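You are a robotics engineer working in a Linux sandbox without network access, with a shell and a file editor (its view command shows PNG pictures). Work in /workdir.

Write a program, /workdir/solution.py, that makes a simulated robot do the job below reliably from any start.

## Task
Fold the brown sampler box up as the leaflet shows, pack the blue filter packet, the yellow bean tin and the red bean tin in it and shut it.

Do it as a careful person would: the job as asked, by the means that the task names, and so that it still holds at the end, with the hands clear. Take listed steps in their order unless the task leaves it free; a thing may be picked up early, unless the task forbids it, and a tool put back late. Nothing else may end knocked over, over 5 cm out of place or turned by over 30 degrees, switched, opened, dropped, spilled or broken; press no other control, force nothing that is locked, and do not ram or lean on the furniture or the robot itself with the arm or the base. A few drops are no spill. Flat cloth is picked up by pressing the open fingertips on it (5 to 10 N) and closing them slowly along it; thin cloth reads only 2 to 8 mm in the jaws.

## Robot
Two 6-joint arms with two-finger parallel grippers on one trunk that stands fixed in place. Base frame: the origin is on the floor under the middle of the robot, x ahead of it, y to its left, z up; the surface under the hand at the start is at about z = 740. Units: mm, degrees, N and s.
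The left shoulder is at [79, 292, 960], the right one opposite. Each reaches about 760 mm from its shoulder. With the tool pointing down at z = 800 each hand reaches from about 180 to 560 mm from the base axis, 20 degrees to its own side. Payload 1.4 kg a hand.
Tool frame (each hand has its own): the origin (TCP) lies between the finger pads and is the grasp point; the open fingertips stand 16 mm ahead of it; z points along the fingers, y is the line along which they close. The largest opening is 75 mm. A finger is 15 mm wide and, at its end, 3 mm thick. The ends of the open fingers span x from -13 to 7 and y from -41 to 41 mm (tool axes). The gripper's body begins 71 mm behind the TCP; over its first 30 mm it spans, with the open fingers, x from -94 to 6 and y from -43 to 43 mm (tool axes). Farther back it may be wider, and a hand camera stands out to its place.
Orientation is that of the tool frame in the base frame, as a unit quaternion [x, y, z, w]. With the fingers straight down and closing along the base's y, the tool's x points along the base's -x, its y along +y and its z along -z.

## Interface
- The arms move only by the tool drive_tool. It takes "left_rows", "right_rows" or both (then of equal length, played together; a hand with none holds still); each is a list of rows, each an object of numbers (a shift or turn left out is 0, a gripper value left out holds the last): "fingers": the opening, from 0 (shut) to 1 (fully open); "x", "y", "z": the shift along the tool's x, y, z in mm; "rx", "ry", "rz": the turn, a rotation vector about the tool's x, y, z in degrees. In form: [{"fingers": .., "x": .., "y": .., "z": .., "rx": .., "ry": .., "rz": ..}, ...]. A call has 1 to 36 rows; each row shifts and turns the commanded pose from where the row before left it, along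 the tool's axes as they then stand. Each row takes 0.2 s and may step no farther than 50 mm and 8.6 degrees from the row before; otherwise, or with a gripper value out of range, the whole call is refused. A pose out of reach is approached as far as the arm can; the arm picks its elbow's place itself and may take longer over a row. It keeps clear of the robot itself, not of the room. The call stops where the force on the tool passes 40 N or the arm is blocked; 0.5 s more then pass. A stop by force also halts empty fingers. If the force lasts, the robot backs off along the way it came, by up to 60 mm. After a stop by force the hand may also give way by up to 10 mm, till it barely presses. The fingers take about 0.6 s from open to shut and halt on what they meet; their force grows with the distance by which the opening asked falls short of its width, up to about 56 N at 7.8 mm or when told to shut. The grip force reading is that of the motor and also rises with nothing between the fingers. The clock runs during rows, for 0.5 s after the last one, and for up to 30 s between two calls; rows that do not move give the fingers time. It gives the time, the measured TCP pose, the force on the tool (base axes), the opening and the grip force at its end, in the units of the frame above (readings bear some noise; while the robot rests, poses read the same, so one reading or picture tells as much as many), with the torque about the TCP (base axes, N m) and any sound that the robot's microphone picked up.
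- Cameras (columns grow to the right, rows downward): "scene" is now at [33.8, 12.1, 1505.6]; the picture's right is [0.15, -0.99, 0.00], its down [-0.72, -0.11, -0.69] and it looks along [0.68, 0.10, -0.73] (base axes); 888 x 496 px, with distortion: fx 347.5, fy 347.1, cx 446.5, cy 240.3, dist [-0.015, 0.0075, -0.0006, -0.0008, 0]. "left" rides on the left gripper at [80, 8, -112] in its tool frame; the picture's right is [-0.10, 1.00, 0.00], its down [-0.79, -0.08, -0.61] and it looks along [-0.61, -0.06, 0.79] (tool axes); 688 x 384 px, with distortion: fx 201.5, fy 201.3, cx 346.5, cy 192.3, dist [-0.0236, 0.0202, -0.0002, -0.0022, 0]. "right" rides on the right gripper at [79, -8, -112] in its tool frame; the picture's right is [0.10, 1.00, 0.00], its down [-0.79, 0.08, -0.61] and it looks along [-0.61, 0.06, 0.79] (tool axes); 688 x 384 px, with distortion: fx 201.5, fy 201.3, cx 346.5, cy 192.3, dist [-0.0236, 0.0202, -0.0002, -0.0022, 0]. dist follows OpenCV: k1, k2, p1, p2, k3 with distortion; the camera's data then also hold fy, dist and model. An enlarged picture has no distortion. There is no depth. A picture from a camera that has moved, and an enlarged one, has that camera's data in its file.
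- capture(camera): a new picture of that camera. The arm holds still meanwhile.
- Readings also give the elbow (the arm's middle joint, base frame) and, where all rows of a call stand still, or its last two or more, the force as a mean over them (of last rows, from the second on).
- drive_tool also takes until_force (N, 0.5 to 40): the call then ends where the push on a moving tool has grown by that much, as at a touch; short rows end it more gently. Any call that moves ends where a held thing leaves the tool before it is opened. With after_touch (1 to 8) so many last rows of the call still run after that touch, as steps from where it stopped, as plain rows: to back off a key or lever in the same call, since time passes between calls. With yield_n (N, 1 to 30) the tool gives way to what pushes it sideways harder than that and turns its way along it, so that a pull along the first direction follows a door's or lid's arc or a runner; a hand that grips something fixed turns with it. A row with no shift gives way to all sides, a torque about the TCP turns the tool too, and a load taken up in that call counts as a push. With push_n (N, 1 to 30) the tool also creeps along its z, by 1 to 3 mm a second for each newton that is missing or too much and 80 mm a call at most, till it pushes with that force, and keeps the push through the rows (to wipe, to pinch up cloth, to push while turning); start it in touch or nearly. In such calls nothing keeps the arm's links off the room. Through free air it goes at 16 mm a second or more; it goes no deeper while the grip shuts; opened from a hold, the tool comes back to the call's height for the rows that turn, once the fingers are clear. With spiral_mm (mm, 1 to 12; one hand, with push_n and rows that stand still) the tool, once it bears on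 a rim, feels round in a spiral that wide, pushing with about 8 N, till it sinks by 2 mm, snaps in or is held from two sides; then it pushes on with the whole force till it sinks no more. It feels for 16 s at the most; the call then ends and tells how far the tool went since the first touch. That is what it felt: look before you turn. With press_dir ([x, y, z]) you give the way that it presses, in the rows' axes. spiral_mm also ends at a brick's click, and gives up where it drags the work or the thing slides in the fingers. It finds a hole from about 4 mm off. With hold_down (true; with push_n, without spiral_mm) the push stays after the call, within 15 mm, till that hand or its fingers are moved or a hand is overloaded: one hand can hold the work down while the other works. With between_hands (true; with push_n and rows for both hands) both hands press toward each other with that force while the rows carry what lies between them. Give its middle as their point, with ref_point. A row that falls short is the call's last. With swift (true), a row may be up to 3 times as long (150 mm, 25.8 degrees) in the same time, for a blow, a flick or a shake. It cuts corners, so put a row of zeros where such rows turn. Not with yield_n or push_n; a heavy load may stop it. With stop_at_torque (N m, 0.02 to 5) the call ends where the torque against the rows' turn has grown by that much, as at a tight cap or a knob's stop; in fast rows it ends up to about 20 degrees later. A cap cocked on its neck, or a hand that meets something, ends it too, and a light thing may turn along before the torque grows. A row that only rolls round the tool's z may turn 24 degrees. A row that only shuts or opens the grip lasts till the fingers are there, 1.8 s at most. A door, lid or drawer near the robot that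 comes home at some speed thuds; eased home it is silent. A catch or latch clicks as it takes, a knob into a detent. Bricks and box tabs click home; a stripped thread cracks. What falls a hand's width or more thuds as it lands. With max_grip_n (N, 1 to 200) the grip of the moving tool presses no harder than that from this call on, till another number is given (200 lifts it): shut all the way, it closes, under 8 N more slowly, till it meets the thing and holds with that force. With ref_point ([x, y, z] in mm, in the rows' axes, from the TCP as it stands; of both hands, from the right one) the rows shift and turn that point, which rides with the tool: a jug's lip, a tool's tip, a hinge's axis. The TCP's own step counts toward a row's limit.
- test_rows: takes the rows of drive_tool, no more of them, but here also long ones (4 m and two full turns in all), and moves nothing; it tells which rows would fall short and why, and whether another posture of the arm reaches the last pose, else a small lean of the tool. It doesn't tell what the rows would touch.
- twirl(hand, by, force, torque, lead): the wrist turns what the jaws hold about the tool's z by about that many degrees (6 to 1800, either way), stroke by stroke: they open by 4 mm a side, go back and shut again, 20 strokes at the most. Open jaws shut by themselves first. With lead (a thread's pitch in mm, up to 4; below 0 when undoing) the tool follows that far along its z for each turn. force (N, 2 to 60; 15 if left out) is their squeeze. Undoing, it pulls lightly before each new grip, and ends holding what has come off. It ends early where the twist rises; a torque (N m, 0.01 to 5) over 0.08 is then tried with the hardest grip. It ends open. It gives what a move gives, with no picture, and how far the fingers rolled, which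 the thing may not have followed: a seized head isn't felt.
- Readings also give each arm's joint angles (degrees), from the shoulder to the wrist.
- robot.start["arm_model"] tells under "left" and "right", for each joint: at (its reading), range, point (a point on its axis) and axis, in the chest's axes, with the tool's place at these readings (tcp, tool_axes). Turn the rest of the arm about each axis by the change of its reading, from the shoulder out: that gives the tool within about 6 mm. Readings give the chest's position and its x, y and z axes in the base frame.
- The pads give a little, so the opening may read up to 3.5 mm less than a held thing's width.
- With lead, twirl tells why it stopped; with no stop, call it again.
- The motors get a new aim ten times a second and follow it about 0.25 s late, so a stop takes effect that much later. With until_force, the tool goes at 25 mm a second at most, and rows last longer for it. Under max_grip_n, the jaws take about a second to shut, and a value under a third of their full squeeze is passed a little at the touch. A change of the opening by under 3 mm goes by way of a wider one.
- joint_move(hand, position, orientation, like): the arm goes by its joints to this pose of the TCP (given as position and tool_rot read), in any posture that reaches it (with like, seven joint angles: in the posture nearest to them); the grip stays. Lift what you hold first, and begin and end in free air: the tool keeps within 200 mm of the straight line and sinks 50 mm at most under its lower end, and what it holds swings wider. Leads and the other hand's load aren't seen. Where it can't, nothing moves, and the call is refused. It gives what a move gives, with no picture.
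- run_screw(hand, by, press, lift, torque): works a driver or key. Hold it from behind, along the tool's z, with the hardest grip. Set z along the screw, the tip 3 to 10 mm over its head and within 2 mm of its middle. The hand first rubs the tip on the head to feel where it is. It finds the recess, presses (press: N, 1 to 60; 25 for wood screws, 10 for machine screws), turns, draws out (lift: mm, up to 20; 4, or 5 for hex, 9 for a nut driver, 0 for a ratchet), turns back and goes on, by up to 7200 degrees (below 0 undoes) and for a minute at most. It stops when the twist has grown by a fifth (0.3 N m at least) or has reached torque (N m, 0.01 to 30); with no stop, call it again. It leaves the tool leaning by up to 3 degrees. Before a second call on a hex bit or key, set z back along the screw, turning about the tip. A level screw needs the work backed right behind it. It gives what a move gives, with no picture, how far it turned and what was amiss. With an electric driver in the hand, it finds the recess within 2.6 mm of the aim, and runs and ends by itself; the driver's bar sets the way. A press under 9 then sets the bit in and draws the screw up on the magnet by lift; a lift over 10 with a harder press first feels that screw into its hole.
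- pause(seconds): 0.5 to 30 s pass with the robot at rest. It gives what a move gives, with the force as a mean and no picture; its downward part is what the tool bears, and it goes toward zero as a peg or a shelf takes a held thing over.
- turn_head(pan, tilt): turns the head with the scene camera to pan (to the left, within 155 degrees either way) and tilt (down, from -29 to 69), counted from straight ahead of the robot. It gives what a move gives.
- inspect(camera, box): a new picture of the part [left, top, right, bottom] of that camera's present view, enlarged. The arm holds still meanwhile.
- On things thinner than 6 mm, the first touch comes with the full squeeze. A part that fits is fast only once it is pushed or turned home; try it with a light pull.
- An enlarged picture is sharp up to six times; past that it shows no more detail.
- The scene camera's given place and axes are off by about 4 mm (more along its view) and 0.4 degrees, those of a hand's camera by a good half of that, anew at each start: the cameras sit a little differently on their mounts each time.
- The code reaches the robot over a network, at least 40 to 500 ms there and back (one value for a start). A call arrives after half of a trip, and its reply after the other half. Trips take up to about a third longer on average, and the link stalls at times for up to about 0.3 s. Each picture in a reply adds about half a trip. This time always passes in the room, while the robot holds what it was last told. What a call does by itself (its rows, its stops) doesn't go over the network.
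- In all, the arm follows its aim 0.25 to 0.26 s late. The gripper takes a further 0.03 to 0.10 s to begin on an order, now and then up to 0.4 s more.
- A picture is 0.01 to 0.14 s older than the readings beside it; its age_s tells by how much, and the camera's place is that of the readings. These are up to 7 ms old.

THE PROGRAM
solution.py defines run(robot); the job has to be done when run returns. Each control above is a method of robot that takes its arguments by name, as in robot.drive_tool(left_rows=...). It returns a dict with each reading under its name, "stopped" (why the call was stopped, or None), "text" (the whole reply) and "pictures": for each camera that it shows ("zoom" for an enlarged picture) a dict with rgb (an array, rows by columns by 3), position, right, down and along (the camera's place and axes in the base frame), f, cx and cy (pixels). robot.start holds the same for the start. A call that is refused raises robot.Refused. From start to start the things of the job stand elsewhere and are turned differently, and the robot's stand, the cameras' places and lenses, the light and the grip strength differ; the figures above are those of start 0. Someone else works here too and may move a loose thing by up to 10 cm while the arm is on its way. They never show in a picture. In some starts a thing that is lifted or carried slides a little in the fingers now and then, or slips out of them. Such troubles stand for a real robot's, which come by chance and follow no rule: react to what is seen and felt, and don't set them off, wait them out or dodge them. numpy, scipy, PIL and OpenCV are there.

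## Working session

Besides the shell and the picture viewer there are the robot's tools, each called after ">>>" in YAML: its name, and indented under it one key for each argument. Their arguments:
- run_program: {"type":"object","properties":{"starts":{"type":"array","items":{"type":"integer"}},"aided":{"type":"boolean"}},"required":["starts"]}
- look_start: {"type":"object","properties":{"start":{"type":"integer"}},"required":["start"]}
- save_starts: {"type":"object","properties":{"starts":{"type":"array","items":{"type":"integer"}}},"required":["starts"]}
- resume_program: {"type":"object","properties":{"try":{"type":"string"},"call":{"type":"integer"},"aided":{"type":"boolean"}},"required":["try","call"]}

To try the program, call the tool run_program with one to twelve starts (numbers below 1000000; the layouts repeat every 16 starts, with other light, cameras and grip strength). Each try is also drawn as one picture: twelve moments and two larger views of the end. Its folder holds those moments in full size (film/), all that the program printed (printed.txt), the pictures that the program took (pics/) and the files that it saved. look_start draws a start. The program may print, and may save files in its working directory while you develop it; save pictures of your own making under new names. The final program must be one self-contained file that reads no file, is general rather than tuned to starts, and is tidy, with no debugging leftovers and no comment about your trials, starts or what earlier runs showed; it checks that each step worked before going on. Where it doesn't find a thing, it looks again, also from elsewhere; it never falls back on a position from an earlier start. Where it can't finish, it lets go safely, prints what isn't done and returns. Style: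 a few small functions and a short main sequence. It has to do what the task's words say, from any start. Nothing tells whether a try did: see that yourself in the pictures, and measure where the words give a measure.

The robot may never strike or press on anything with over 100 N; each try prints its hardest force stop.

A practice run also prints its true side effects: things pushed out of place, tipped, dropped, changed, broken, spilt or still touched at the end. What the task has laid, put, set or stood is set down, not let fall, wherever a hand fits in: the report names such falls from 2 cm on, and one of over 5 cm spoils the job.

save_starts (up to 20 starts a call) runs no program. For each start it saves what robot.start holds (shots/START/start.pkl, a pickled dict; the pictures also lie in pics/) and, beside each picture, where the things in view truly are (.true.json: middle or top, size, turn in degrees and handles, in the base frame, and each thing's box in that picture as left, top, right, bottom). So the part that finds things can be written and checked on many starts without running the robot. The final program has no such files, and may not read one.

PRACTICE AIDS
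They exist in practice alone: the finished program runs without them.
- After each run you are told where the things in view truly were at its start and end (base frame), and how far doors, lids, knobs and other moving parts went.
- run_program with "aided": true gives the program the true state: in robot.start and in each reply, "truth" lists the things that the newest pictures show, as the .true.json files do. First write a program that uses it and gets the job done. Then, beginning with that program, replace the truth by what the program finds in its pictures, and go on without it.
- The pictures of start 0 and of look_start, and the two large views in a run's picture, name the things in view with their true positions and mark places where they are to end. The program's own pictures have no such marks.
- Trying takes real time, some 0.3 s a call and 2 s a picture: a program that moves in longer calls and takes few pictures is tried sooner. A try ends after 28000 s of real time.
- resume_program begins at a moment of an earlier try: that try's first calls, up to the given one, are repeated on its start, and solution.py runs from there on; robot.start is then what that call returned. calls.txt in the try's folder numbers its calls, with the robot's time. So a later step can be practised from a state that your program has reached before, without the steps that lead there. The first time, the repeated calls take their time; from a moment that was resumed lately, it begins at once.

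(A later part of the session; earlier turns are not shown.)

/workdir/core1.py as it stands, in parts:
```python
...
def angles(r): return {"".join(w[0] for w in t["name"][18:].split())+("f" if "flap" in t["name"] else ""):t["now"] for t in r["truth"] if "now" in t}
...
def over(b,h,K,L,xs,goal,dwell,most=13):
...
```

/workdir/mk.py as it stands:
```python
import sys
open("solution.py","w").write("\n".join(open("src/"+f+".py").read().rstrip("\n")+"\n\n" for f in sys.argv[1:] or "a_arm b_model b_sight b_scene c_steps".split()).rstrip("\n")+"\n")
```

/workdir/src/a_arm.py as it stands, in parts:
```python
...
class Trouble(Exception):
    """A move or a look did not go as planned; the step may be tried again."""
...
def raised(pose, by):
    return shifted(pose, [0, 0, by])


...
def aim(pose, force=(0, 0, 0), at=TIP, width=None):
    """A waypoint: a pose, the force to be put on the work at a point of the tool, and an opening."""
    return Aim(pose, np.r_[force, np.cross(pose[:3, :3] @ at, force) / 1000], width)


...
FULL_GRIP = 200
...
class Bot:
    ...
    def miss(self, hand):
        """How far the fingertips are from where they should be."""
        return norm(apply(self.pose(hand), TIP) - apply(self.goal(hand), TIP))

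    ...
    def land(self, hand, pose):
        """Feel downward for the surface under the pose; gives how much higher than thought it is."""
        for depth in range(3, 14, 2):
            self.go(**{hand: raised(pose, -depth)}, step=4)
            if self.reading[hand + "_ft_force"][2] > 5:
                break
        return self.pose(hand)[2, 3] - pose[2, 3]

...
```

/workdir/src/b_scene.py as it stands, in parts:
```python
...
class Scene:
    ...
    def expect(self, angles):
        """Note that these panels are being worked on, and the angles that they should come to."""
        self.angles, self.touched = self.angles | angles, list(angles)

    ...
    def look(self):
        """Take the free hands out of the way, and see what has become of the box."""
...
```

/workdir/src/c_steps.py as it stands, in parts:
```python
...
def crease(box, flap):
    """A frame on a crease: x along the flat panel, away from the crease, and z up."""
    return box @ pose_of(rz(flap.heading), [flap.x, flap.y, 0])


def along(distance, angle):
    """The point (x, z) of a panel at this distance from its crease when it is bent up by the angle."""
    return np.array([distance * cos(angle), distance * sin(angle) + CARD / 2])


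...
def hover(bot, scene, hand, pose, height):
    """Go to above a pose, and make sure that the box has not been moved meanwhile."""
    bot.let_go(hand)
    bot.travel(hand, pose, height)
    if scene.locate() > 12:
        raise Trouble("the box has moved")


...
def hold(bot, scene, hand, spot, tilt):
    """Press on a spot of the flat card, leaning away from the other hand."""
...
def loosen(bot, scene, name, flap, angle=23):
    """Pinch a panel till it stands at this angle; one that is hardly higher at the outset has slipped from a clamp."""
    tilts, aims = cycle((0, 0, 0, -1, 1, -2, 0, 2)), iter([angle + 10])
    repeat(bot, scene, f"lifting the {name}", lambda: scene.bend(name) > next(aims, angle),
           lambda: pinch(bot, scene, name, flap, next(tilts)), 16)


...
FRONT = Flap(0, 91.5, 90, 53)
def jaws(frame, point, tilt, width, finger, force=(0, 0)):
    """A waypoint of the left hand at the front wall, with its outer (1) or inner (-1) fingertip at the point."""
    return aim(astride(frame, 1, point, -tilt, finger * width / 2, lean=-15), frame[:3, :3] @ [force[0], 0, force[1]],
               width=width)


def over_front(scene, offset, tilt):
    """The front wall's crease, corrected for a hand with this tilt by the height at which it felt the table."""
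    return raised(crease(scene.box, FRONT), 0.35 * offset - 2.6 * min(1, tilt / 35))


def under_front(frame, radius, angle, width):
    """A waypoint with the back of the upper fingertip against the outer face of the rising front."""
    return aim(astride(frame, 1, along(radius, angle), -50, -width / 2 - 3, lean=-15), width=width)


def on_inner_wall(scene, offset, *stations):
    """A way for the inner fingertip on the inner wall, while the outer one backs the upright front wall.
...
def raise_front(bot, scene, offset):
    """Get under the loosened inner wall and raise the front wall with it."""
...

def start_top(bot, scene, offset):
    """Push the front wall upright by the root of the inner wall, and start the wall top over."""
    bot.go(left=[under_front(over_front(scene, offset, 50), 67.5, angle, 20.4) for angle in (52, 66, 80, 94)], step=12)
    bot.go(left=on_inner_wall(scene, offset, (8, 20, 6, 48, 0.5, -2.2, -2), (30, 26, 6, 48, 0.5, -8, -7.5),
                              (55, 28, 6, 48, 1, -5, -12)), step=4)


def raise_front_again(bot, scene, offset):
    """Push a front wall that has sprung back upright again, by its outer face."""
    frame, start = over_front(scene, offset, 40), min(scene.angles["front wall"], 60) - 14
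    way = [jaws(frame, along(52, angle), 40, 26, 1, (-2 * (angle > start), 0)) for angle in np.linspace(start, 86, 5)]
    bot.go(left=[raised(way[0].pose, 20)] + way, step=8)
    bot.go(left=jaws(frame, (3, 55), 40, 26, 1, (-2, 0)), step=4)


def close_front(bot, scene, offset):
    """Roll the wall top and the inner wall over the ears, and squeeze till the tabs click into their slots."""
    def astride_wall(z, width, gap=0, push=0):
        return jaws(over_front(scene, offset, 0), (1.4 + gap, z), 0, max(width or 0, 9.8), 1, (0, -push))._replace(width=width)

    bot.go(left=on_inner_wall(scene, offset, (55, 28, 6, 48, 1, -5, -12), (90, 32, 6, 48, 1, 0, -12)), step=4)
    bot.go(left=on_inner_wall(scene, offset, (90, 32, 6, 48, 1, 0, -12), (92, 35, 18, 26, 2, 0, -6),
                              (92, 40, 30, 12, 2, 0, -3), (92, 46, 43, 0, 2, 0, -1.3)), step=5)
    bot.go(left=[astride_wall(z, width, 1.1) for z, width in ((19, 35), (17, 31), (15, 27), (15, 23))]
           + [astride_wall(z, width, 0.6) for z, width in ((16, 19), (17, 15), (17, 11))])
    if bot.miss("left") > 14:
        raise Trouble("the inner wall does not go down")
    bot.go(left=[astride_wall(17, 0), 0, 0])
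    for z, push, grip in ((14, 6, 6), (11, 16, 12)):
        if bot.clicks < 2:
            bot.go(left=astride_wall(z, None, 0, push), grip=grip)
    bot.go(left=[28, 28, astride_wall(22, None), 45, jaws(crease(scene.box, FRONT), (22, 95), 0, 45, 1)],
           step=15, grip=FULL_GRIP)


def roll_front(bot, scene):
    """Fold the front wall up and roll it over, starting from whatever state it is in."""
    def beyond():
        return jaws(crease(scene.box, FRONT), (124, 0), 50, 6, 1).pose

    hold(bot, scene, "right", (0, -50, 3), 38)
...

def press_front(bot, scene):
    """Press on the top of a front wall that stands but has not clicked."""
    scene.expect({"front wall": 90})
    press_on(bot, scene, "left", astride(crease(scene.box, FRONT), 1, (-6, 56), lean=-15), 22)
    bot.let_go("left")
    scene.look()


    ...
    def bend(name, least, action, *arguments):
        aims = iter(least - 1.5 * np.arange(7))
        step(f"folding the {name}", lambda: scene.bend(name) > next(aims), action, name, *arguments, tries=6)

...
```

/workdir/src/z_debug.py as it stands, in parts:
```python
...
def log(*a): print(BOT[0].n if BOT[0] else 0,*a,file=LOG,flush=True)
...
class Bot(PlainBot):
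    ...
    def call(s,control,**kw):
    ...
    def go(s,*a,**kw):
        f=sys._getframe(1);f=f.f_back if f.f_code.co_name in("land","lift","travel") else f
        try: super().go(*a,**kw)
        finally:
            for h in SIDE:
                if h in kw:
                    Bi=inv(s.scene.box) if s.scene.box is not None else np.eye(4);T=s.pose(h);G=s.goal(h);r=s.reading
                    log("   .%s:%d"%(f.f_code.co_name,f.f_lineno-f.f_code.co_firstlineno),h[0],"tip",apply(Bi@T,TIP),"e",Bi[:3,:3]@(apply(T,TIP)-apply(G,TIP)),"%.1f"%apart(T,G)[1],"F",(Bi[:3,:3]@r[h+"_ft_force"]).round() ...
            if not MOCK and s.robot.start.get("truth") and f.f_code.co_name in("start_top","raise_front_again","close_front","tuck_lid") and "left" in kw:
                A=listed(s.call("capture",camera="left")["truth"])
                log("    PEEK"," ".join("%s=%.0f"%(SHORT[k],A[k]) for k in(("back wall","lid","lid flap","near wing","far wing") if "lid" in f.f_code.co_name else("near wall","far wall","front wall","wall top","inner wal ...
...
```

```bash
cd /workdir; for s in 32 33 34 35 36 37 38 40 41 42 43 47; do echo "== $s"; grep -n "close_front:1[0-9]\|click" runs/054_start$s/log.txt | cut -c1-170 | head -8; done
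```

```text
== 32
== 33
== 34
318:371    .close_front:12 l tip [ 0.5 87.4 17. ] e [ 0.5 -0.6  1.9] 0.4 F [-1  1  3] w 8.5 g 39.7
320:373    .close_front:15 l tip [ 2.6 85.6 19.8] e [ 2.6 -2.4  7.7] 0.9 F [ 3 -2 14] w 8.5 g 40.3
322:375    .close_front:15 l tip [ 1.5 87.4 18. ] e [ 1.5 -0.6  9. ] 0.4 F [-1  0 28] w 8.5 g 40.0
325:378    .close_front:16 l tip [-11.9 100.6  71.5] e [-11.9   9.6 -23.5] 0.4 F [ 1 -1 -2] w 27.5 g 0.2
== 35
321:376    .close_front:12 l tip [ 0.2 88.5 17. ] e [0.2 0.5 2.8] 0.1 F [0 0 4] w 8.3 g 57.1
323:378    .close_front:15 l tip [ 0.8 87.9 15.1] e [ 0.8 -0.1  3.8] 0.2 F [0 1 8] w 9.6 g 5.9
325:380   TEXT ['heard: click, click']
326:380    .close_front:15 l tip [ 1.4 88.8  6.9] e [ 1.4  0.8 -1.4] 0.2 F [ 0  1 13] w 9.5 g 11.3
328:382    .close_front:16 l tip [-1.1 91.9 93.2] e [-1.1  0.9 -1.8] 0.4 F [-1  1 -2] w 45.4 g 0.0
== 36
353:411    .close_front:12 l tip [ 1.  88.5 15.2] e [1.  0.5 0.4] 0.2 F [ 0 -1  1] w 8.4 g 54.2
355:413    .close_front:15 l tip [ 1.6 87.7 15.5] e [ 1.6 -0.3  3.6] 0.3 F [ 0  0 10] w 9.4 g 9.6
357:415   TEXT ['heard: click, click']
358:415    .close_front:15 l tip [ 0.9 87.8  5.9] e [ 0.9 -0.2 -2.9] 0.4 F [-1  0 13] w 9.4 g 11.4
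360:417    .close_front:16 l tip [ 1.3 91.3 94. ] e [ 1.3  0.3 -1. ] 0.2 F [-1  1 -1] w 45.4 g 0.1
== 37
272:317    .close_front:12 l tip [ 1.2 86.1 18.3] e [ 1.2 -1.9  3.5] 0.5 F [ 3 -3  5] w 8.6 g 55.0
274:319    .close_front:15 l tip [ 0.8 87.3 14.3] e [ 0.8 -0.7  2.5] 0.3 F [-2  2  9] w 9.7 g 5.3
276:321   TEXT ['heard: click, click']
277:321    .close_front:15 l tip [ 1.1 85.9 10.2] e [ 1.1 -2.1  1.4] 0.7 F [ 0  0 16] w 9.8 g 11.3
280:324    .close_front:16 l tip [-12.1 102.3  80. ] e [-12.1  11.3 -15. ] 0.3 F [ 2 -2 -1] w 28.2 g 0.0
== 38
== 40
330:383    .close_front:12 l tip [ 1.5 85.2 21. ] e [ 1.5 -2.8  5.4] 0.9 F [ 4 -4  6] w 8.5 g 53.2
332:385   TEXT ['heard: click, click']
333:385    .close_front:15 l tip [ 1.6 86.7 16.6] e [ 1.6 -1.3  4. ] 0.6 F [ 0  1 10] w 9.7 g 5.7
335:387    .close_front:16 l tip [ 0.3 90.7 92.5] e [ 0.3 -0.3 -2.5] 0.2 F [-1  0 -1] w 45.3 g 0.1
== 41
306:360    .close_front:12 l tip [ 1.7 86.2 20.8] e [ 1.7 -1.8  4. ] 0.8 F [ 3 -3  4] w 8.3 g 56.8
308:362   TEXT ['heard: click, click']
309:362    .close_front:15 l tip [ 1.6 86.4 19.1] e [ 1.6 -1.6  5.2] 1.1 F [ 1 -1 11] w 9.6 g 7.0
311:364    .close_front:16 l tip [-0.8 91.7 93.1] e [-0.8  0.7 -1.9] 0.2 F [ 1 -1 -2] w 45.4 g 0.0
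== 42
390:447    .close_front:12 l tip [ 0.5 88.9 17.1] e [0.5 0.9 0.9] 0.2 F [-2  3  2] w 8.4 g 57.2
392:449   TEXT ['heard: click, click']
393:449    .close_front:15 l tip [ 0.9 89.4 13.2] e [0.9 1.4 0. ] 0.3 F [-1  1  7] w 9.5 g 4.7
395:451    .close_front:16 l tip [ 0.4 90.7 91.6] e [ 0.4 -0.3 -3.4] 0.1 F [ 0  1 -2] w 45.5 g 0.1
== 43
== 47
337:390    .close_front:12 l tip [ 0.1 87.6 15.7] e [ 0.1 -0.4  1.1] 0.4 F [ 3 -2  3] w 8.4 g 53.7
339:392   TEXT ['heard: click, click']
340:392    .close_front:15 l tip [ 1.  85.7 17.3] e [ 1.  -2.3  5.7] 0.7 F [ 0 -1 12] w 9.5 g 9.7
342:394    .close_front:16 l tip [-1.  90.8 92.1] e [-1.  -0.2 -2.9] 0.1 F [ 0  0 -3] w 45.5 g 0.0
```

```bash
cd /workdir; sed -n 300,345p runs/054_start34/log.txt | cut -c1-190; grep -n "" runs/054_start34/calls.txt | sed -n 368,378p | cut -c1-250
```

```text
353    .roll_front:8 l tip [ -0.5 213.4   6.2] e [-0.5 -0.2 -1.1] 0.2 F [1 2 2] w 0.0 g 44.7
354    .roll_front:9 l tip [ -0.5 213.9  -1.6] e [-0.5  0.3 -0.9] 0.3 F [ 0 -1  2] w 0.0 g 45.1
355    .roll_front:9 l tip [ -0.7 213.9  -3.3] e [-0.7  0.3 -0.6] 0.3 F [-1  0  2] w 0.0 g 44.4
356    .roll_front:9 l tip [ -1.  213.3  -3.5] e [-1.  -0.3  1.2] 0.4 F [0 0 5] w 0.0 g 45.1
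357    .roll_front:9 l tip [ -1.6 212.3  -3.4] e [-1.6 -1.2  3.3] 0.6 F [0 2 4] w 0.0 g 44.4
358    .roll_front:9 l tip [ -1.3 212.2  -3. ] e [-1.3 -1.4  5.7] 1.2 F [-3  5  8] w 0.0 g 44.3
359    .raise_front:4 l tip [ -0.8 176.2  43.3] e [-0.8  3.4 -3.8] 1.0 F [ 1  0 -5] w 0.0 g 44.4
360    .raise_front:8 l tip [  0.3 148.9  63.4] e [ 0.3  0.2 -0.2] 0.5 F [1 1 2] w 19.9 g 0.1
361    .start_top:2 l tip [-0.8 96.8 53.2] e [-0.8  1.5 -0.8] 0.4 F [-3  3  2] w 19.8 g 0.1
362     PEEK nw=87 fw=86 F=88 T=14 I=17
363    .start_top:3 l tip [ 0.8 88.6 50.9] e [0.8 0.8 2.5] 0.6 F [ 1  9 14] w 20.5 g 2.1
364     PEEK nw=87 fw=86 F=91 T=38 I=20
365    .close_front:5 l tip [ 0.7 86.  45.8] e [ 0.7 -0.5  5.6] 1.2 F [-1  6 18] w 20.9 g 5.1
366     PEEK nw=87 fw=86 F=91 T=69 I=20
367    .close_front:6 l tip [ 0.9 74.9 21.6] e [ 0.9 -0.4  0.4] 0.2 F [-3  4  3] w 37.4 g 0.9
368     PEEK nw=89 fw=89 F=89 T=92 I=45
369    .close_front:8 l tip [ 0.6 84.8 17.5] e [ 0.6 -3.2  2.4] 1.1 F [ 3 -1  3] w 13.1 g 30.5
370     PEEK nw=89 fw=88 F=90 T=71 I=102
371    .close_front:12 l tip [ 0.5 87.4 17. ] e [ 0.5 -0.6  1.9] 0.4 F [-1  1  3] w 8.5 g 39.7
372     PEEK nw=88 fw=88 F=90 T=71 I=109
373    .close_front:15 l tip [ 2.6 85.6 19.8] e [ 2.6 -2.4  7.7] 0.9 F [ 3 -2 14] w 8.5 g 40.3
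374     PEEK nw=88 fw=88 F=90 T=71 I=109
375    .close_front:15 l tip [ 1.5 87.4 18. ] e [ 1.5 -0.6  9. ] 0.4 F [-1  0 28] w 8.5 g 40.0
376     PEEK nw=88 fw=88 F=90 T=71 I=109
377   TEXT ["left hand out of reach, approached as far as the arm can: row 1 (row 1: the arm can't take that pose from this posture; short by 0.0 mm and 4.0 degrees)"]
378    .close_front:16 l tip [-11.9 100.6  71.5] e [-11.9   9.6 -23.5] 0.4 F [ 1 -1 -2] w 27.5 g 0.2
379     PEEK nw=88 fw=88 F=74 T=49 I=68
380    .travel:3 l tip [-11.8 101.2  86.6] e [-11.8  10.2 -23.4] 0.4 F [ 1  1 -2] w 27.5 g 0.0
382   SEE F=51 T=48 I=63 nw=87 nfe=87 nbe=-13 fw=86 ffe=89 fbe=-9 | q 0.85 true F 51 T 48 I 62 | [383.5 -90.7] -1 moved [-0.3  0.3  0.1] err [ 0.6 -1.1  0.1]
382 STEP locking the front wall 1 t 658 real 1103 cpu 61
384   LOC q 0.84 moved 0.1 err [ 0.6 -1.   0.1]
385    .roll_front:8 l tip [  1.1 212.6   7.7] e [ 1.1 -1.   0.4] 0.3 F [-1  0  0] w 0.0 g 44.4
386    .roll_front:9 l tip [  0.4 214.1  -0.4] e [0.4 0.5 0.3] 0.3 F [-2 -1  2] w 0.0 g 44.7
387    .roll_front:9 l tip [  0.5 213.7  -2.3] e [0.5 0.1 0.4] 0.3 F [0 0 1] w 0.0 g 44.6
388    .roll_front:9 l tip [  0.5 213.   -2.7] e [ 0.5 -0.5  2. ] 0.4 F [-2  0  5] w 0.0 g 44.9
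389    .raise_front_again:4 l tip [ 0.2 84.7 58.7] e [ 0.2 -0.5  1.4] 0.7 F [-1  3  1] w 26.1 g 0.2
390     PEEK nw=87 fw=86 F=86 T=49 I=62
391    .raise_front_again:5 l tip [-0.1 82.8 59.6] e [-0.1 -1.7  0.6] 0.7 F [-2  4  1] w 26.1 g 0.3
392     PEEK nw=87 fw=86 F=88 T=49 I=62
393    .close_front:5 l tip [ 0.7 83.9 55.1] e [ 0.7 -2.6 14.7] 3.6 F [-5 18 32] w 18.9 g 0.0
394     PEEK nw=87 fw=86 F=91 T=46 I=59
395   TEXT ['stopped in row 3 (left hand): the force on the tool passed its limit at 44 N (the readings are from after the stop); the commanded pose is now the measured one']
395    .close_front:6 l tip [ 1.  79.3 61.6] e [0. 0. 0.] 0.0 F [-2 10 14] w 27.0 g 0.1
396     PEEK nw=87 fw=86 F=91 T=43 I=56
396 TROUBLE stopped in row 3 (left hand): the force on the tool passed its limit at 44 N (the readings are from after the stop); the commanded pose is now the mea
397    .withdraw:6 r tip [  0.3 -46.5   5. ] e [ 0.4 -1.6 -0.1] 0.8 F [ 2 -1 18] w 0.0 g 41.0
368:368 645.6 s capture
369:369 647.9 s drive_tool
370:370 648.0 s capture
371:371 649.5 s drive_tool
372:372 649.6 s capture
373:373 650.5 s drive_tool
374:374 650.6 s capture
375:375 651.7 s drive_tool
376:376 651.8 s capture
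377:377 654.0 s drive_tool
378:378 655.0 s drive_tool
```

```bash
cd /workdir; cat tmp/pinch.py | head -30; python3 tmp/pinch.py 054 "near wing" | cut -c1-200 | head -70
```

```text
import re,glob,sys,numpy as np
def f(s): return np.array(s.split(),float)
run,name=sys.argv[1:3];key={"near wing":"nwi","far wing":"fwi","near wall":"nw","far wall":"fw","lid flap":"flap","inner wall":"I"}[name]
for d in sorted(glob.glob("runs/%s_start*"%run),key=lambda d:int(d.split("start")[1])):
    cur=None;rows=[]
    for l in open(d+"/log.txt"):
        if "STEP" in l:
            cur=None
            if "lifting the "+name in l: cur={"id":d.split("start")[1]+"."+l.split(name)[1].split()[0],"go":[]};rows.append(cur)
        if cur is None: continue
        m=re.search(r"\.pinch:(\d+) . tip \[(.*?)\] e \[(.*?)\] ([\d.]+) F \[(.*?)\] w ([\d.]+) g ([\d.]+)",l)
        if m: cur[m[1]]="x%.0f z%.1f e(%.0f,%.0f,%.0f) a%s F%d,%d w%s g%.0f"%(f(m[2])[0],f(m[2])[2],*f(m[3]),m[4],f(m[5])[0],f(m[5])[2],m[6],float(m[7]))
        if "stopped" in l and "TEXT" in l: cur["stop"]=re.search(r"row \d+",l)[0]
        if " SEE " in l: cur["res"]=(re.findall(r" %s=(-?\d+)"%key,l) or ["0"])[0]+" @%s"%re.search(r"\| \[(.*?)\] (-?\d+) moved \[(.*?)\]",l).group(1).split()[0]+" mv%.0f"%f(re.search(r"moved \[(.*?)\]",l)[1])[0];cur=None
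    for r in rows:
        ks=sorted(k for k in r if k.isdigit())
        if len(sys.argv)<4 or r["id"].split(".")[0] in sys.argv[3:]: print(r["id"],"|".join(r[k] for k in ks[2:4]),r.get("stop",""),"->",r.get("res"))
35.0 x-97 z0.6 e(0,0,0) a0.0 F-2,6 w72.0 g0 row 1 -> 0 @383.5 mv-0
35.1 x-97 z0.7 e(0,0,0) a0.0 F0,6 w71.4 g0 row 1 -> 0 @383.1 mv-0
35.2 x-97 z0.8 e(0,0,0) a0.0 F0,6 w71.2 g0 row 1 -> 0 @382.5 mv-0
35.3 x-99 z0.9 e(-2,0,-0) a0.7 F-1,18 w62.4 g8|x-92 z14.8 e(1,-1,-3) a0.5 F-1,15 w53.0 g0  -> 13 @380.9 mv-2
35.4 x-95 z0.7 e(-0,-0,-0) a0.2 F-3,19 w68.2 g10|x-86 z17.9 e(-2,-1,-1) a0.7 F-3,17 w54.8 g3  -> 26 @382.3 mv1
36.0 x-96 z-1.7 e(1,0,1) a0.3 F0,23 w66.1 g9|x-84 z11.4 e(5,0,-4) a1.1 F0,16 w45.1 g0  -> 0 @424.1 mv-3
36.1 x-96 z-2.3 e(0,-0,0) a0.6 F-6,23 w74.0 g14|x-80 z11.9 e(8,-0,-5) a1.2 F5,18 w45.7 g0  -> 0 @423.2 mv-1
36.2 x-95 z-2.4 e(2,-1,-0) a0.5 F-6,22 w71.3 g13|x-81 z12.7 e(5,-0,-4) a0.8 F2,17 w48.7 g0  -> 0 @421.9 mv-1
36.3 x-94 z-2.5 e(3,-1,1) a0.8 F-3,22 w68.2 g11|x-82 z12.5 e(4,-0,-4) a1.1 F-1,19 w48.7 g0  -> 0 @420.6 mv-1
36.4 x-92 z-1.6 e(4,-1,0) a1.0 F-1,18 w67.0 g8|x-82 z13.5 e(3,-0,-2) a0.8 F0,17 w53.6 g0  -> 7 @420. mv-1
36.5 x-92 z-2.1 e(4,-1,0) a0.8 F-2,20 w66.3 g14|x-84 z16.4 e(-2,-0,-1) a0.4 F-1,18 w54.8 g4  -> 24 @422.8 mv3
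37.0 x-95 z-1.7 e(1,-0,0) a0.3 F-2,20 w65.5 g14|x-84 z10.3 e(4,-1,-5) a1.2 F-2,13 w43.6 g0  -> 8 @385.9 mv-2
37.1 x-95 z-1.8 e(1,-1,-0) a0.4 F0,19 w65.8 g8|x-87 z15.5 e(-2,-1,-2) a0.4 F-2,16 w54.2 g2  -> 24 @385.8 mv-0
40.0 x-94 z-2.0 e(2,0,-0) a0.7 F-3,19 w70.3 g12|x-86 z14.8 e(-0,-0,-2) a0.4 F-3,16 w61.7 g6  -> 19 @421.5 mv0
40.1 x-93 z-1.4 e(1,-0,0) a0.5 F-3,23 w70.7 g10|x-83 z15.0 e(-4,-0,-2) a0.8 F-2,14 w53.7 g1  -> 31 @424.2 mv3
41.0 x-97 z-1.1 e(-1,-0,0) a0.4 F-2,24 w69.2 g9|x-90 z15.0 e(-0,-0,-2) a0.4 F-1,17 w59.1 g0  -> 19 @388. mv-1
41.1 x-95 z-0.8 e(-1,-0,-0) a0.2 F-1,20 w67.7 g9|x-86 z16.1 e(-4,-1,-1) a0.9 F-3,16 w54.4 g3  -> 28 @390.1 mv2
42.0 x-95 z-0.0 e(2,-0,0) a0.2 F-3,22 w65.5 g10|x-85 z14.9 e(3,-0,-2) a0.9 F0,20 w52.2 g0  -> 0 @366.7 mv-2
42.1 x-95 z-0.2 e(2,-0,0) a0.3 F0,18 w65.6 g13|x-82 z11.7 e(6,-0,-6) a1.5 F0,15 w41.1 g0  -> 0 @364.5 mv-2
42.2 x-96 z-0.3 e(1,-0,-0) a0.3 F0,17 w64.8 g9|x-84 z13.2 e(5,-0,-4) a1.4 F1,16 w47.2 g0  -> 0 @362.6 mv-2
42.3 x-99 z-0.2 e(-3,-0,-0) a0.6 F0,18 w61.3 g9|x-96 z14.5 e(-3,-1,-2) a0.6 F-3,15 w50.3 g0  -> 16 @361. mv-2
42.4 x-94 z-0.3 e(0,-0,0) a0.3 F-2,19 w63.9 g8|x-86 z17.2 e(-2,-0,-0) a0.5 F-2,19 w51.1 g3  -> 30 @360.9 mv0
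47.0 x-96 z-1.9 e(1,0,0) a0.6 F-1,20 w73.1 g9|x-82 z10.4 e(5,-0,-7) a1.3 F-1,12 w46.6 g0  -> 0 @424.5 mv-1
47.1 x-95 z-1.9 e(1,1,0) a0.5 F-2,21 w70.1 g9|x-80 z8.4 e(6,-0,-8) a1.9 F-1,15 w39.1 g0  -> 0 @423. mv-2
47.2 x-94 z-2.4 e(2,0,-0) a0.8 F-4,20 w67.7 g11|x-80 z10.2 e(6,1,-6) a1.7 F1,15 w46.3 g0  -> 6 @422.5 mv-0
47.3 x-93 z-2.2 e(3,0,0) a1.1 F-2,21 w67.5 g10|x-84 z15.3 e(-2,-0,-2) a0.2 F-2,18 w55.4 g4  -> 25 @423. mv1
```

```bash
cd /workdir; for n in "near wall" "far wall" "inner wall" "far wing" "lid flap" "near wing"; do echo "== $n"; for r in 053 054; do python3 tmp/pinch.py $r "$n" | awk '{id=$1; split(id,a,"."); st=($0 ~ /row/)?"S":""; for(i=1;i<=NF;i++) if($i=="->") v=$(i+1); if(a[2]==0) printf " | %s:", a[1]; printf " %s%s", v, st}'; echo; done; done
```

```text
== near wall
 | 16: 0 4 20 33 | 17: 0 14 26 | 18: 3 17 29 | 20: 11 21 | 21: 15 28 | 22: 0 22 | 24: 0 3 17 26 | 25: 0 1 11 21S 28 | 26: 1 1 1 1 1 1 1 1 1 1 | 29: 5 21 32 | 30: 8 22 | 31: 9 24
 | 32: 10 24 | 34: 9 22 32 | 35: 2 15 26 | 36: 5 17 24 | 37: 15 27 | 40: 15 26 | 41: 14 24 | 42: 7 19 29 | 47: 0 14 23
== far wall
 | 16: 1 16 28 | 17: 0 16 27 | 18: 1 3 20 32 | 20: 1S 0 0S 0S 0 0 0 0 0 0 | 21: 1 15 28 | 22: 0 16 29 | 24: 1 15 27 | 25: 1S 16 29 | 26: 3 20 31 | 29: 1 9 24 | 30: 1 7 22 | 31: 1 16 29
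 | 32: 14 45 | 34: 15 35 | 35: 12 43 | 36: 14 34 | 37: 16 35 | 40: 13 42 | 41: 14 35 | 42: 3 17 37 | 47: 15 38
== inner wall
 | 16: 0 0 5 10 15 | 17: 0 5 12 20 | 18: 0 4 13 | 21: 0 2 9 15 | 22: 0 2 7 10 15 | 24: 0 2 6 8 12 | 25: 0 0 6 12 | 29: 0 2 6 12 | 30: 0 3 10 15 | 31: 0 3 10 18
 | 34: 6 8 8 11 12 16 | 35: 7 11 15 23 | 36: 7 11 13 15 15 | 37: 7 10 13 18 | 40: 8 11 16 | 41: 7 10 15 19 | 42: 6 8 10 12 13 16 | 47: 6 8 10 13 14 17
== far wing
 | 17: 1 14 31 | 25: 1 26 | 29: 0 6 38 | 31: 1 20 35
 | 35: 5 35 | 36: 25 | 37: 29 | 40: 20 37 | 41: 0 8 31 | 42: 10 34 | 47: 31
== lid flap
 | 17: 18 33 | 25: 4 25 | 29: 8 29 | 31: 21 35
 | 35: 16 32 | 37: 18 30 | 40: 25 | 41: 15 30 | 42: 11 29
== near wing
 | 17: 10 13 12 25 | 25: 0S 0S 0 0 7 26 | 29: 16 32 | 31: 0 0 1 20 30
 | 35: 0S 0S 0S 13 26 | 36: 0 0 0 0 7 24 | 37: 8 24 | 40: 19 31 | 41: 19 28 | 42: 0 0 0 16 30 | 47: 0 0 6 25
```

```bash
cd /workdir; sed -n 288,306p src/c_steps.py; python3 tmp/front.py 054 | cut -c1-260
```

```text
def on_inner_wall(scene, offset, *stations):
    """A way for the inner fingertip on the inner wall, while the outer one backs the upright front wall.

    Each station gives the bends of wall top and inner wall, the fingertip's distance from the crease between
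    them, the hand's tilt, the outer finger's gap, and the force outward and upward.
    """
    def toward(angle):
        return np.array([-sin(angle), cos(angle)])

    way = []
    for top, inner, distance, tilt, gap, *force in np.vstack([np.linspace(a, b, 4)[1:]
                                                              for a, b in zip(stations, stations[1:])]):
        point = [gap, 54.4] + 7 * toward(top) + distance * toward(top + inner) + CARD / 2 * toward(top + inner - 90)
        width = max(19, (gap + CARD / 2 - point[0]) / cos(tilt))
        way.append(jaws(over_front(scene, offset, tilt), point, tilt, 3.4 * round(width / 3.4), -1, force))
    return way

054/34.0 o-3.0 14/17 38/20(y89 z51 F9,14) 69/20(y86 z46 F6,18) 92/45 71/102w13.1 71/109w8.5 71/109w8.5 71/109w8.5 49/68
054/35.0 o-5.3 11/25 39/34(y88 z49 F7,13) 67/36(y85 z44 F6,18) 90/48 72/100w13.3 68/112w8.3 78/102w9.6 CC 82/99w9.5 81/98(y92 z93 F1,-2)
054/36.0 o-3.8 14/16 48/17(y89 z49 F9,14) 87/18(y86 z43 F2,15) 98/39 70/110w9.0 66/114w8.4 75/105w9.4 CC 82/98w9.4 81/98(y91 z94 F1,-1)
054/37.0 o-3.8 11/20 36/26(y88 z51 F7,15) 67/26(y85 z44 F7,17) 88/48 74/96 71/109w8.6 80/100w9.7 CC 81/99w9.8 80/99
054/40.0 o-1.4 8/21 36/23(y91 z51 F13,17) 74/19(y89 z46 F11,21) 84/20 !
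054/41.0 o1.9 11/23 50/25(y90 z52 F9,13) 77/26(y87 z47 F6,17) 96/39 71/102w12.8 66/114w8.3 CC 80/100w9.6 80/99(y92 z93 F-1,-2)
054/42.0 o-0.1 14/17 66/18(y90 z49 F10,15) 70/12(y89 z48 F19,25) 45/14(y86 z49 F2,4) !
054/47.0 o-4.4 17/15 45/17(y89 z50 F8,13) 90/17(y87 z41 F1,12) 98/36 78/101w10.5 79/102w8.4 CC 80/100w9.5 80/99(y91 z92 F0,-3)
```

```bash
cd /workdir; for s in 40 42; do grep -n "locking the front\|raise_front\|start_top\|close_front\|PEEK\|SEE F\|TROUBLE" runs/054_start$s/log.txt | sed -n 1,34p | grep -v "PEEK B" | cut -c1-150 | sed -n 9,26p; echo; done
```

```text
297:350     PEEK nw=88 fw=88 F=91 T=74 I=19
299:351    .close_front:6 l tip [ 0.5 99.2 54.6] e [0. 0. 0.] 0.0 F [ 1  7 19] w 39.3 g 0.1
300:352     PEEK nw=89 fw=89 F=91 T=84 I=20
301:352 TROUBLE stopped in row 9 (left hand): the force on the tool passed its limit at 40 N (the readings are from after the stop); the commanded pos
305:359   SEE F=51 T=34 I=32 nw=91 nfe=87 nbe=-27 fw=92 ffe=84 fbe=-36 | q 0.62 true  | [ 407.5 -101.2] -1 moved [-0.4 -1.   0.1] err [-0.5 -0.1 -0.2]
309:360 STEP locking the front wall 1 t 703 real 1189 cpu 60
320:373    .raise_front_again:4 l tip [ 0.5 84.8 58. ] e [ 0.5 -0.4  0.4] 0.6 F [-3  4  1] w 26.2 g 0.7
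321:374     PEEK nw=88 fw=89 F=87 T=47 I=20
322:375    .raise_front_again:5 l tip [ 1.  83.8 59.3] e [ 1.  -0.7  0. ] 0.7 F [-1  2 -1] w 26.2 g 0.9
323:376     PEEK nw=88 fw=89 F=87 T=47 I=20
324:377    .close_front:5 l tip [ 1.9 86.5 41.6] e [1.9 0.  0.8] 0.3 F [ 0  2 12] w 20.7 g 4.0
325:378     PEEK nw=90 fw=90 F=90 T=96 I=26
326:379    .close_front:6 l tip [-0.6 74.6 24.2] e [-0.6 -0.8  2.4] 0.4 F [-4  3  4] w 37.3 g 1.5
327:380     PEEK nw=90 fw=90 F=88 T=96 I=39
328:381    .close_front:8 l tip [ 1.6 82.5 21.1] e [ 1.6 -5.5  5.5] 1.8 F [ 2 -1  7] w 14.5 g 33.1
329:382     PEEK nw=90 fw=90 F=90 T=75 I=94
330:383    .close_front:12 l tip [ 1.5 85.2 21. ] e [ 1.5 -2.8  5.4] 0.9 F [ 4 -4  6] w 8.5 g 53.2
331:384     PEEK nw=90 fw=90 F=90 T=70 I=111

335:392     PEEK nw=86 fw=85 F=92 T=70 I=12
337:393    .close_front:6 l tip [-2.5 85.6 48.8] e [0. 0. 0.] 0.0 F [0 2 4] w 23.7 g 0.5
338:394     PEEK nw=86 fw=85 F=89 T=45 I=14
339:394 TROUBLE stopped in row 3 (left hand): the force on the tool passed its limit at 43 N (the readings are from after the stop); the commanded pos
343:401   SEE F=51 T=22 I=31 nw=88 nfe=86 nbe=-18 fw=86 ffe=87 fbe=-6 | q 0.74 true  | [ 355.3 -119.1] 1 moved [-1.   0.5  0.2] err [ 0.9 -1.4  0.6]
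347:402 STEP locking the front wall 1 t 755 real 1228 cpu 65
358:414    .start_top:2 l tip [ -0.1 202.7   9.3] e [0. 0. 0.] 0.0 F [ 0  0 -1] w 19.8 g 0.0
359:415     PEEK nw=86 fw=85 F=50 T=36 I=16
360:415 TROUBLE stopped in row 3 (left hand): the force on the tool passed its limit at 40 N (the readings are from after the stop); the commanded pos
365:423   SEE F=50 T=29 I=25 nw=88 nfe=86 nbe=-18 fw=86 ffe=87 fbe=-6 | q 0.75 true  | [ 355.6 -117.9] 1 moved [ 0.1 -1.6 -0. ] err [ 1.1 -2.2  0.6]
369:424 STEP locking the front wall 2 t 782 real 1276 cpu 68
380:437    .start_top:2 l tip [-0.4 97.1 54.8] e [-0.4  1.8 -0.4] 0.4 F [-2  3  2] w 19.9 g 0.1
381:438     PEEK nw=86 fw=85 F=86 T=36 I=16
382:439    .start_top:3 l tip [ 0.6 87.4 49.7] e [ 0.6 -0.4  0.1] 0.4 F [ 0  5 11] w 20.5 g 2.6
383:440     PEEK nw=86 fw=86 F=91 T=65 I=22
384:441    .close_front:5 l tip [ 0.9 86.7 47. ] e [0.9 0.2 5.5] 1.4 F [-2 12 22] w 21.1 g 5.9
385:442     PEEK nw=86 fw=86 F=91 T=71 I=27
386:443    .close_front:6 l tip [ 0.9 75.8 22.7] e [0.9 0.4 0.3] 0.1 F [ 3 -2  2] w 34.8 g 1.6
```

```bash
cd /workdir; cp -r src src_054b; python3 - <<'EOF'
p='src/c_steps.py';s=open(p).read()
def rep(a,b):
    global s
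    assert s.count(a)==1,(a,s.count(a));s=s.replace(a,b)
rep("cycle((0, 0, 0, -1, 1, -2, 0, 2))","cycle((0, 0, -1, 1, -2, 0, -1, 2))")
i=s.index("def start_top(");j=s.index("def press_front(")
s=s[:i]+'''def start_top(bot, scene, offset):
    """Push the front wall upright by the root of the inner wall, and start the wall top over."""
    bot.go(left=[under_front(over_front(scene, offset, 50), 67.5, angle, 20.4) for angle in (52, 66, 80, 94)], step=12)
    bot.go(left=on_inner_wall(scene, offset, (8, 20, 7, 48, 0.5, -2.2, -2), (30, 26, 7, 48, 0.5, -8, -7.5),
                              (55, 28, 7, 48, 1, -5, -12)), step=4)


def raise_front_again(bot, scene, offset, height):
    """Push a front wall that has sprung back upright again, by its outer face at this height."""
    frame, start = over_front(scene, offset, 40), min(scene.angles["front wall"], 60) - 14
    way = [jaws(frame, along(height - 3, angle), 40, 26, 1, (-2 * (angle > start), 0))
           for angle in np.linspace(start, 86, 5)]
    bot.go(left=[raised(way[0].pose, 20), *way, jaws(frame, (3, height), 40, 26, 1, (-2, 0))], step=8)


def bend_top(bot, scene, offset):
    """Bend the wall top over the ears, then walk the inner fingertip down the inner wall."""
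    level = (90, 32, 7, 48, 1, 0, -12)
    bot.go(left=on_inner_wall(scene, offset, (55, 28, 7, 48, 1, -5, -12), level), step=4)
    bot.go(left=on_inner_wall(scene, offset, level, (92, 30, 18, 26, 2, -4, -5), (92, 40, 30, 12, 2, -3, -2.5),
                              (92, 46, 43, 0, 2, 0, -1.3)), step=5)


def catch_inner_wall(bot, scene, offset):
    """Walk the inner fingertip down an inner wall that was rolled over before and has sprung back."""
    top, inner = scene.angles["wall top"], scene.angles["inner wall"]
    bot.go(left=on_inner_wall(scene, offset, (top + 5, inner + 5, 12, 40, 1, -2, -4),
                              (75, max(inner, 46) + 10, 25, 20, 2, -2, -3), (85, 65, 43, 0, 2, 0, -1.3)), step=5)


def latch_front(bot, scene, offset):
    """Squeeze the inner wall against the ears, and stroke it down in a light grip till its tabs click home."""
    def astride_wall(z, width, gap=0, push=0):
        way = jaws(over_front(scene, offset, 0), (1.4 + gap, z), 0, max(width or 0, 9.8), 1, (0, -push))
        return way._replace(width=width)

    bot.go(left=[astride_wall(z, width, 1.1) for z, width in ((19, 35), (17, 31), (15, 27), (15, 23))]
           + [astride_wall(z, width, 0.6) for z, width in ((16, 19), (17, 15), (17, 11))])
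    if bot.miss("left") > 14:
        raise Trouble("the inner wall does not go down")
    for _ in range(3):
        bot.go(left=[astride_wall(17, 0), 0, 0], grip=FULL_GRIP)
        for z, width, push, grip in ((14, 7.5, 6, 6), (11, None, 16, 12), (24, 13, 0, 12)):
            if bot.clicks < 2:
                bot.go(left=astride_wall(z, width, 0, push), grip=grip)
        if bot.clicks > 1:
            break
    bot.go(left=[28, 28, astride_wall(22, None), 45, jaws(crease(scene.box, FRONT), (22, 95), 0, 45, 1)],
           step=15, grip=FULL_GRIP)


def roll_front(bot, scene):
    """Fold the front wall up and roll it over, starting from whatever state it is in."""
    def beyond():
        return jaws(crease(scene.box, FRONT), (124, 0), 50, 6, 1).pose

    hold(bot, scene, "right", (0, -50, 3), 38)
    hover(bot, scene, "left", beyond(), 100)
    scene.expect({"front wall": scene.angles["front wall"]})
    bot.go(left=[aim(raised(beyond(), 40), width=0), raised(beyond(), 5)], grip=FULL_GRIP)
    offset, bend, bot.clicks = bot.land("left", beyond()), scene.bend("inner wall"), 0
    if scene.angles["front wall"] < 20:
        raise_front(bot, scene, offset)
    else:
        bot.go(left=raised(beyond(), 25))
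    if bend < 65:
        start_top(bot, scene, offset)
    else:
        raise_front_again(bot, scene, offset, 55 if bend < 90 else 45)
    (bend_top if bend < 90 else catch_inner_wall)(bot, scene, offset)
    latch_front(bot, scene, offset)
    scene.expect({"front wall": 90})
    scene.look()


'''+s[j:]
open(p,'w').write(s)
p='src/z_debug.py';s=open(p).read()
rep('("start_top","raise_front_again","close_front","tuck_lid")','("start_top","raise_front_again","bend_top","catch_inner_wall","latch_front","tuck_lid")')
s+='''
# test hook: in some starts the first latch is left out, so that the front springs back
plain_latch=latch_front;HOOK=[0]
def latch_front(bot,scene,offset):
    HOOK[0]+=1
    if HOOK[0]==1 and int(bot.robot.start["left_position"][0])%3==0:
        log("HOOK no latch");bot.clicks=0
        def aw(z,width,gap=0): return jaws(over_front(scene,offset,0),(1.4+gap,z),0,max(width or 0,9.8),1)._replace(width=width)
        bot.go(left=[aw(z,w,1.1) for z,w in((19,35),(17,31),(15,27),(15,23))]+[aw(z,w,.6) for z,w in((16,19),(17,15),(17,12))])
        bot.call("pause",seconds=4)
        return bot.go(left=[28,28,aw(22,None),45,jaws(crease(scene.box,FRONT),(22,95),0,45,1)],step=15,grip=FULL_GRIP)
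    plain_latch(bot,scene,offset)
'''
open(p,'w').write(s)
EOF
python3 mk.py a_arm b_model b_sight b_scene c_steps z_debug; timeout 560 python3 mock.py 0 9 2>&1 | tail -8 | cut -c1-200
```

```text
START 0
  t 962 calls 511
   ('folding the far front ear', 'turn_ear') wrists 189 joint 17 (J4) tipped 5 minx 332
   ('folding the far wing', 'clamp') wrists 734 joint 3 (J4) tipped 1 minx 478
START 9
  t 957 calls 511
   ('folding the far wing', 'clamp') wrists 723 joint 3 (J4) tipped 0 minx 434
```

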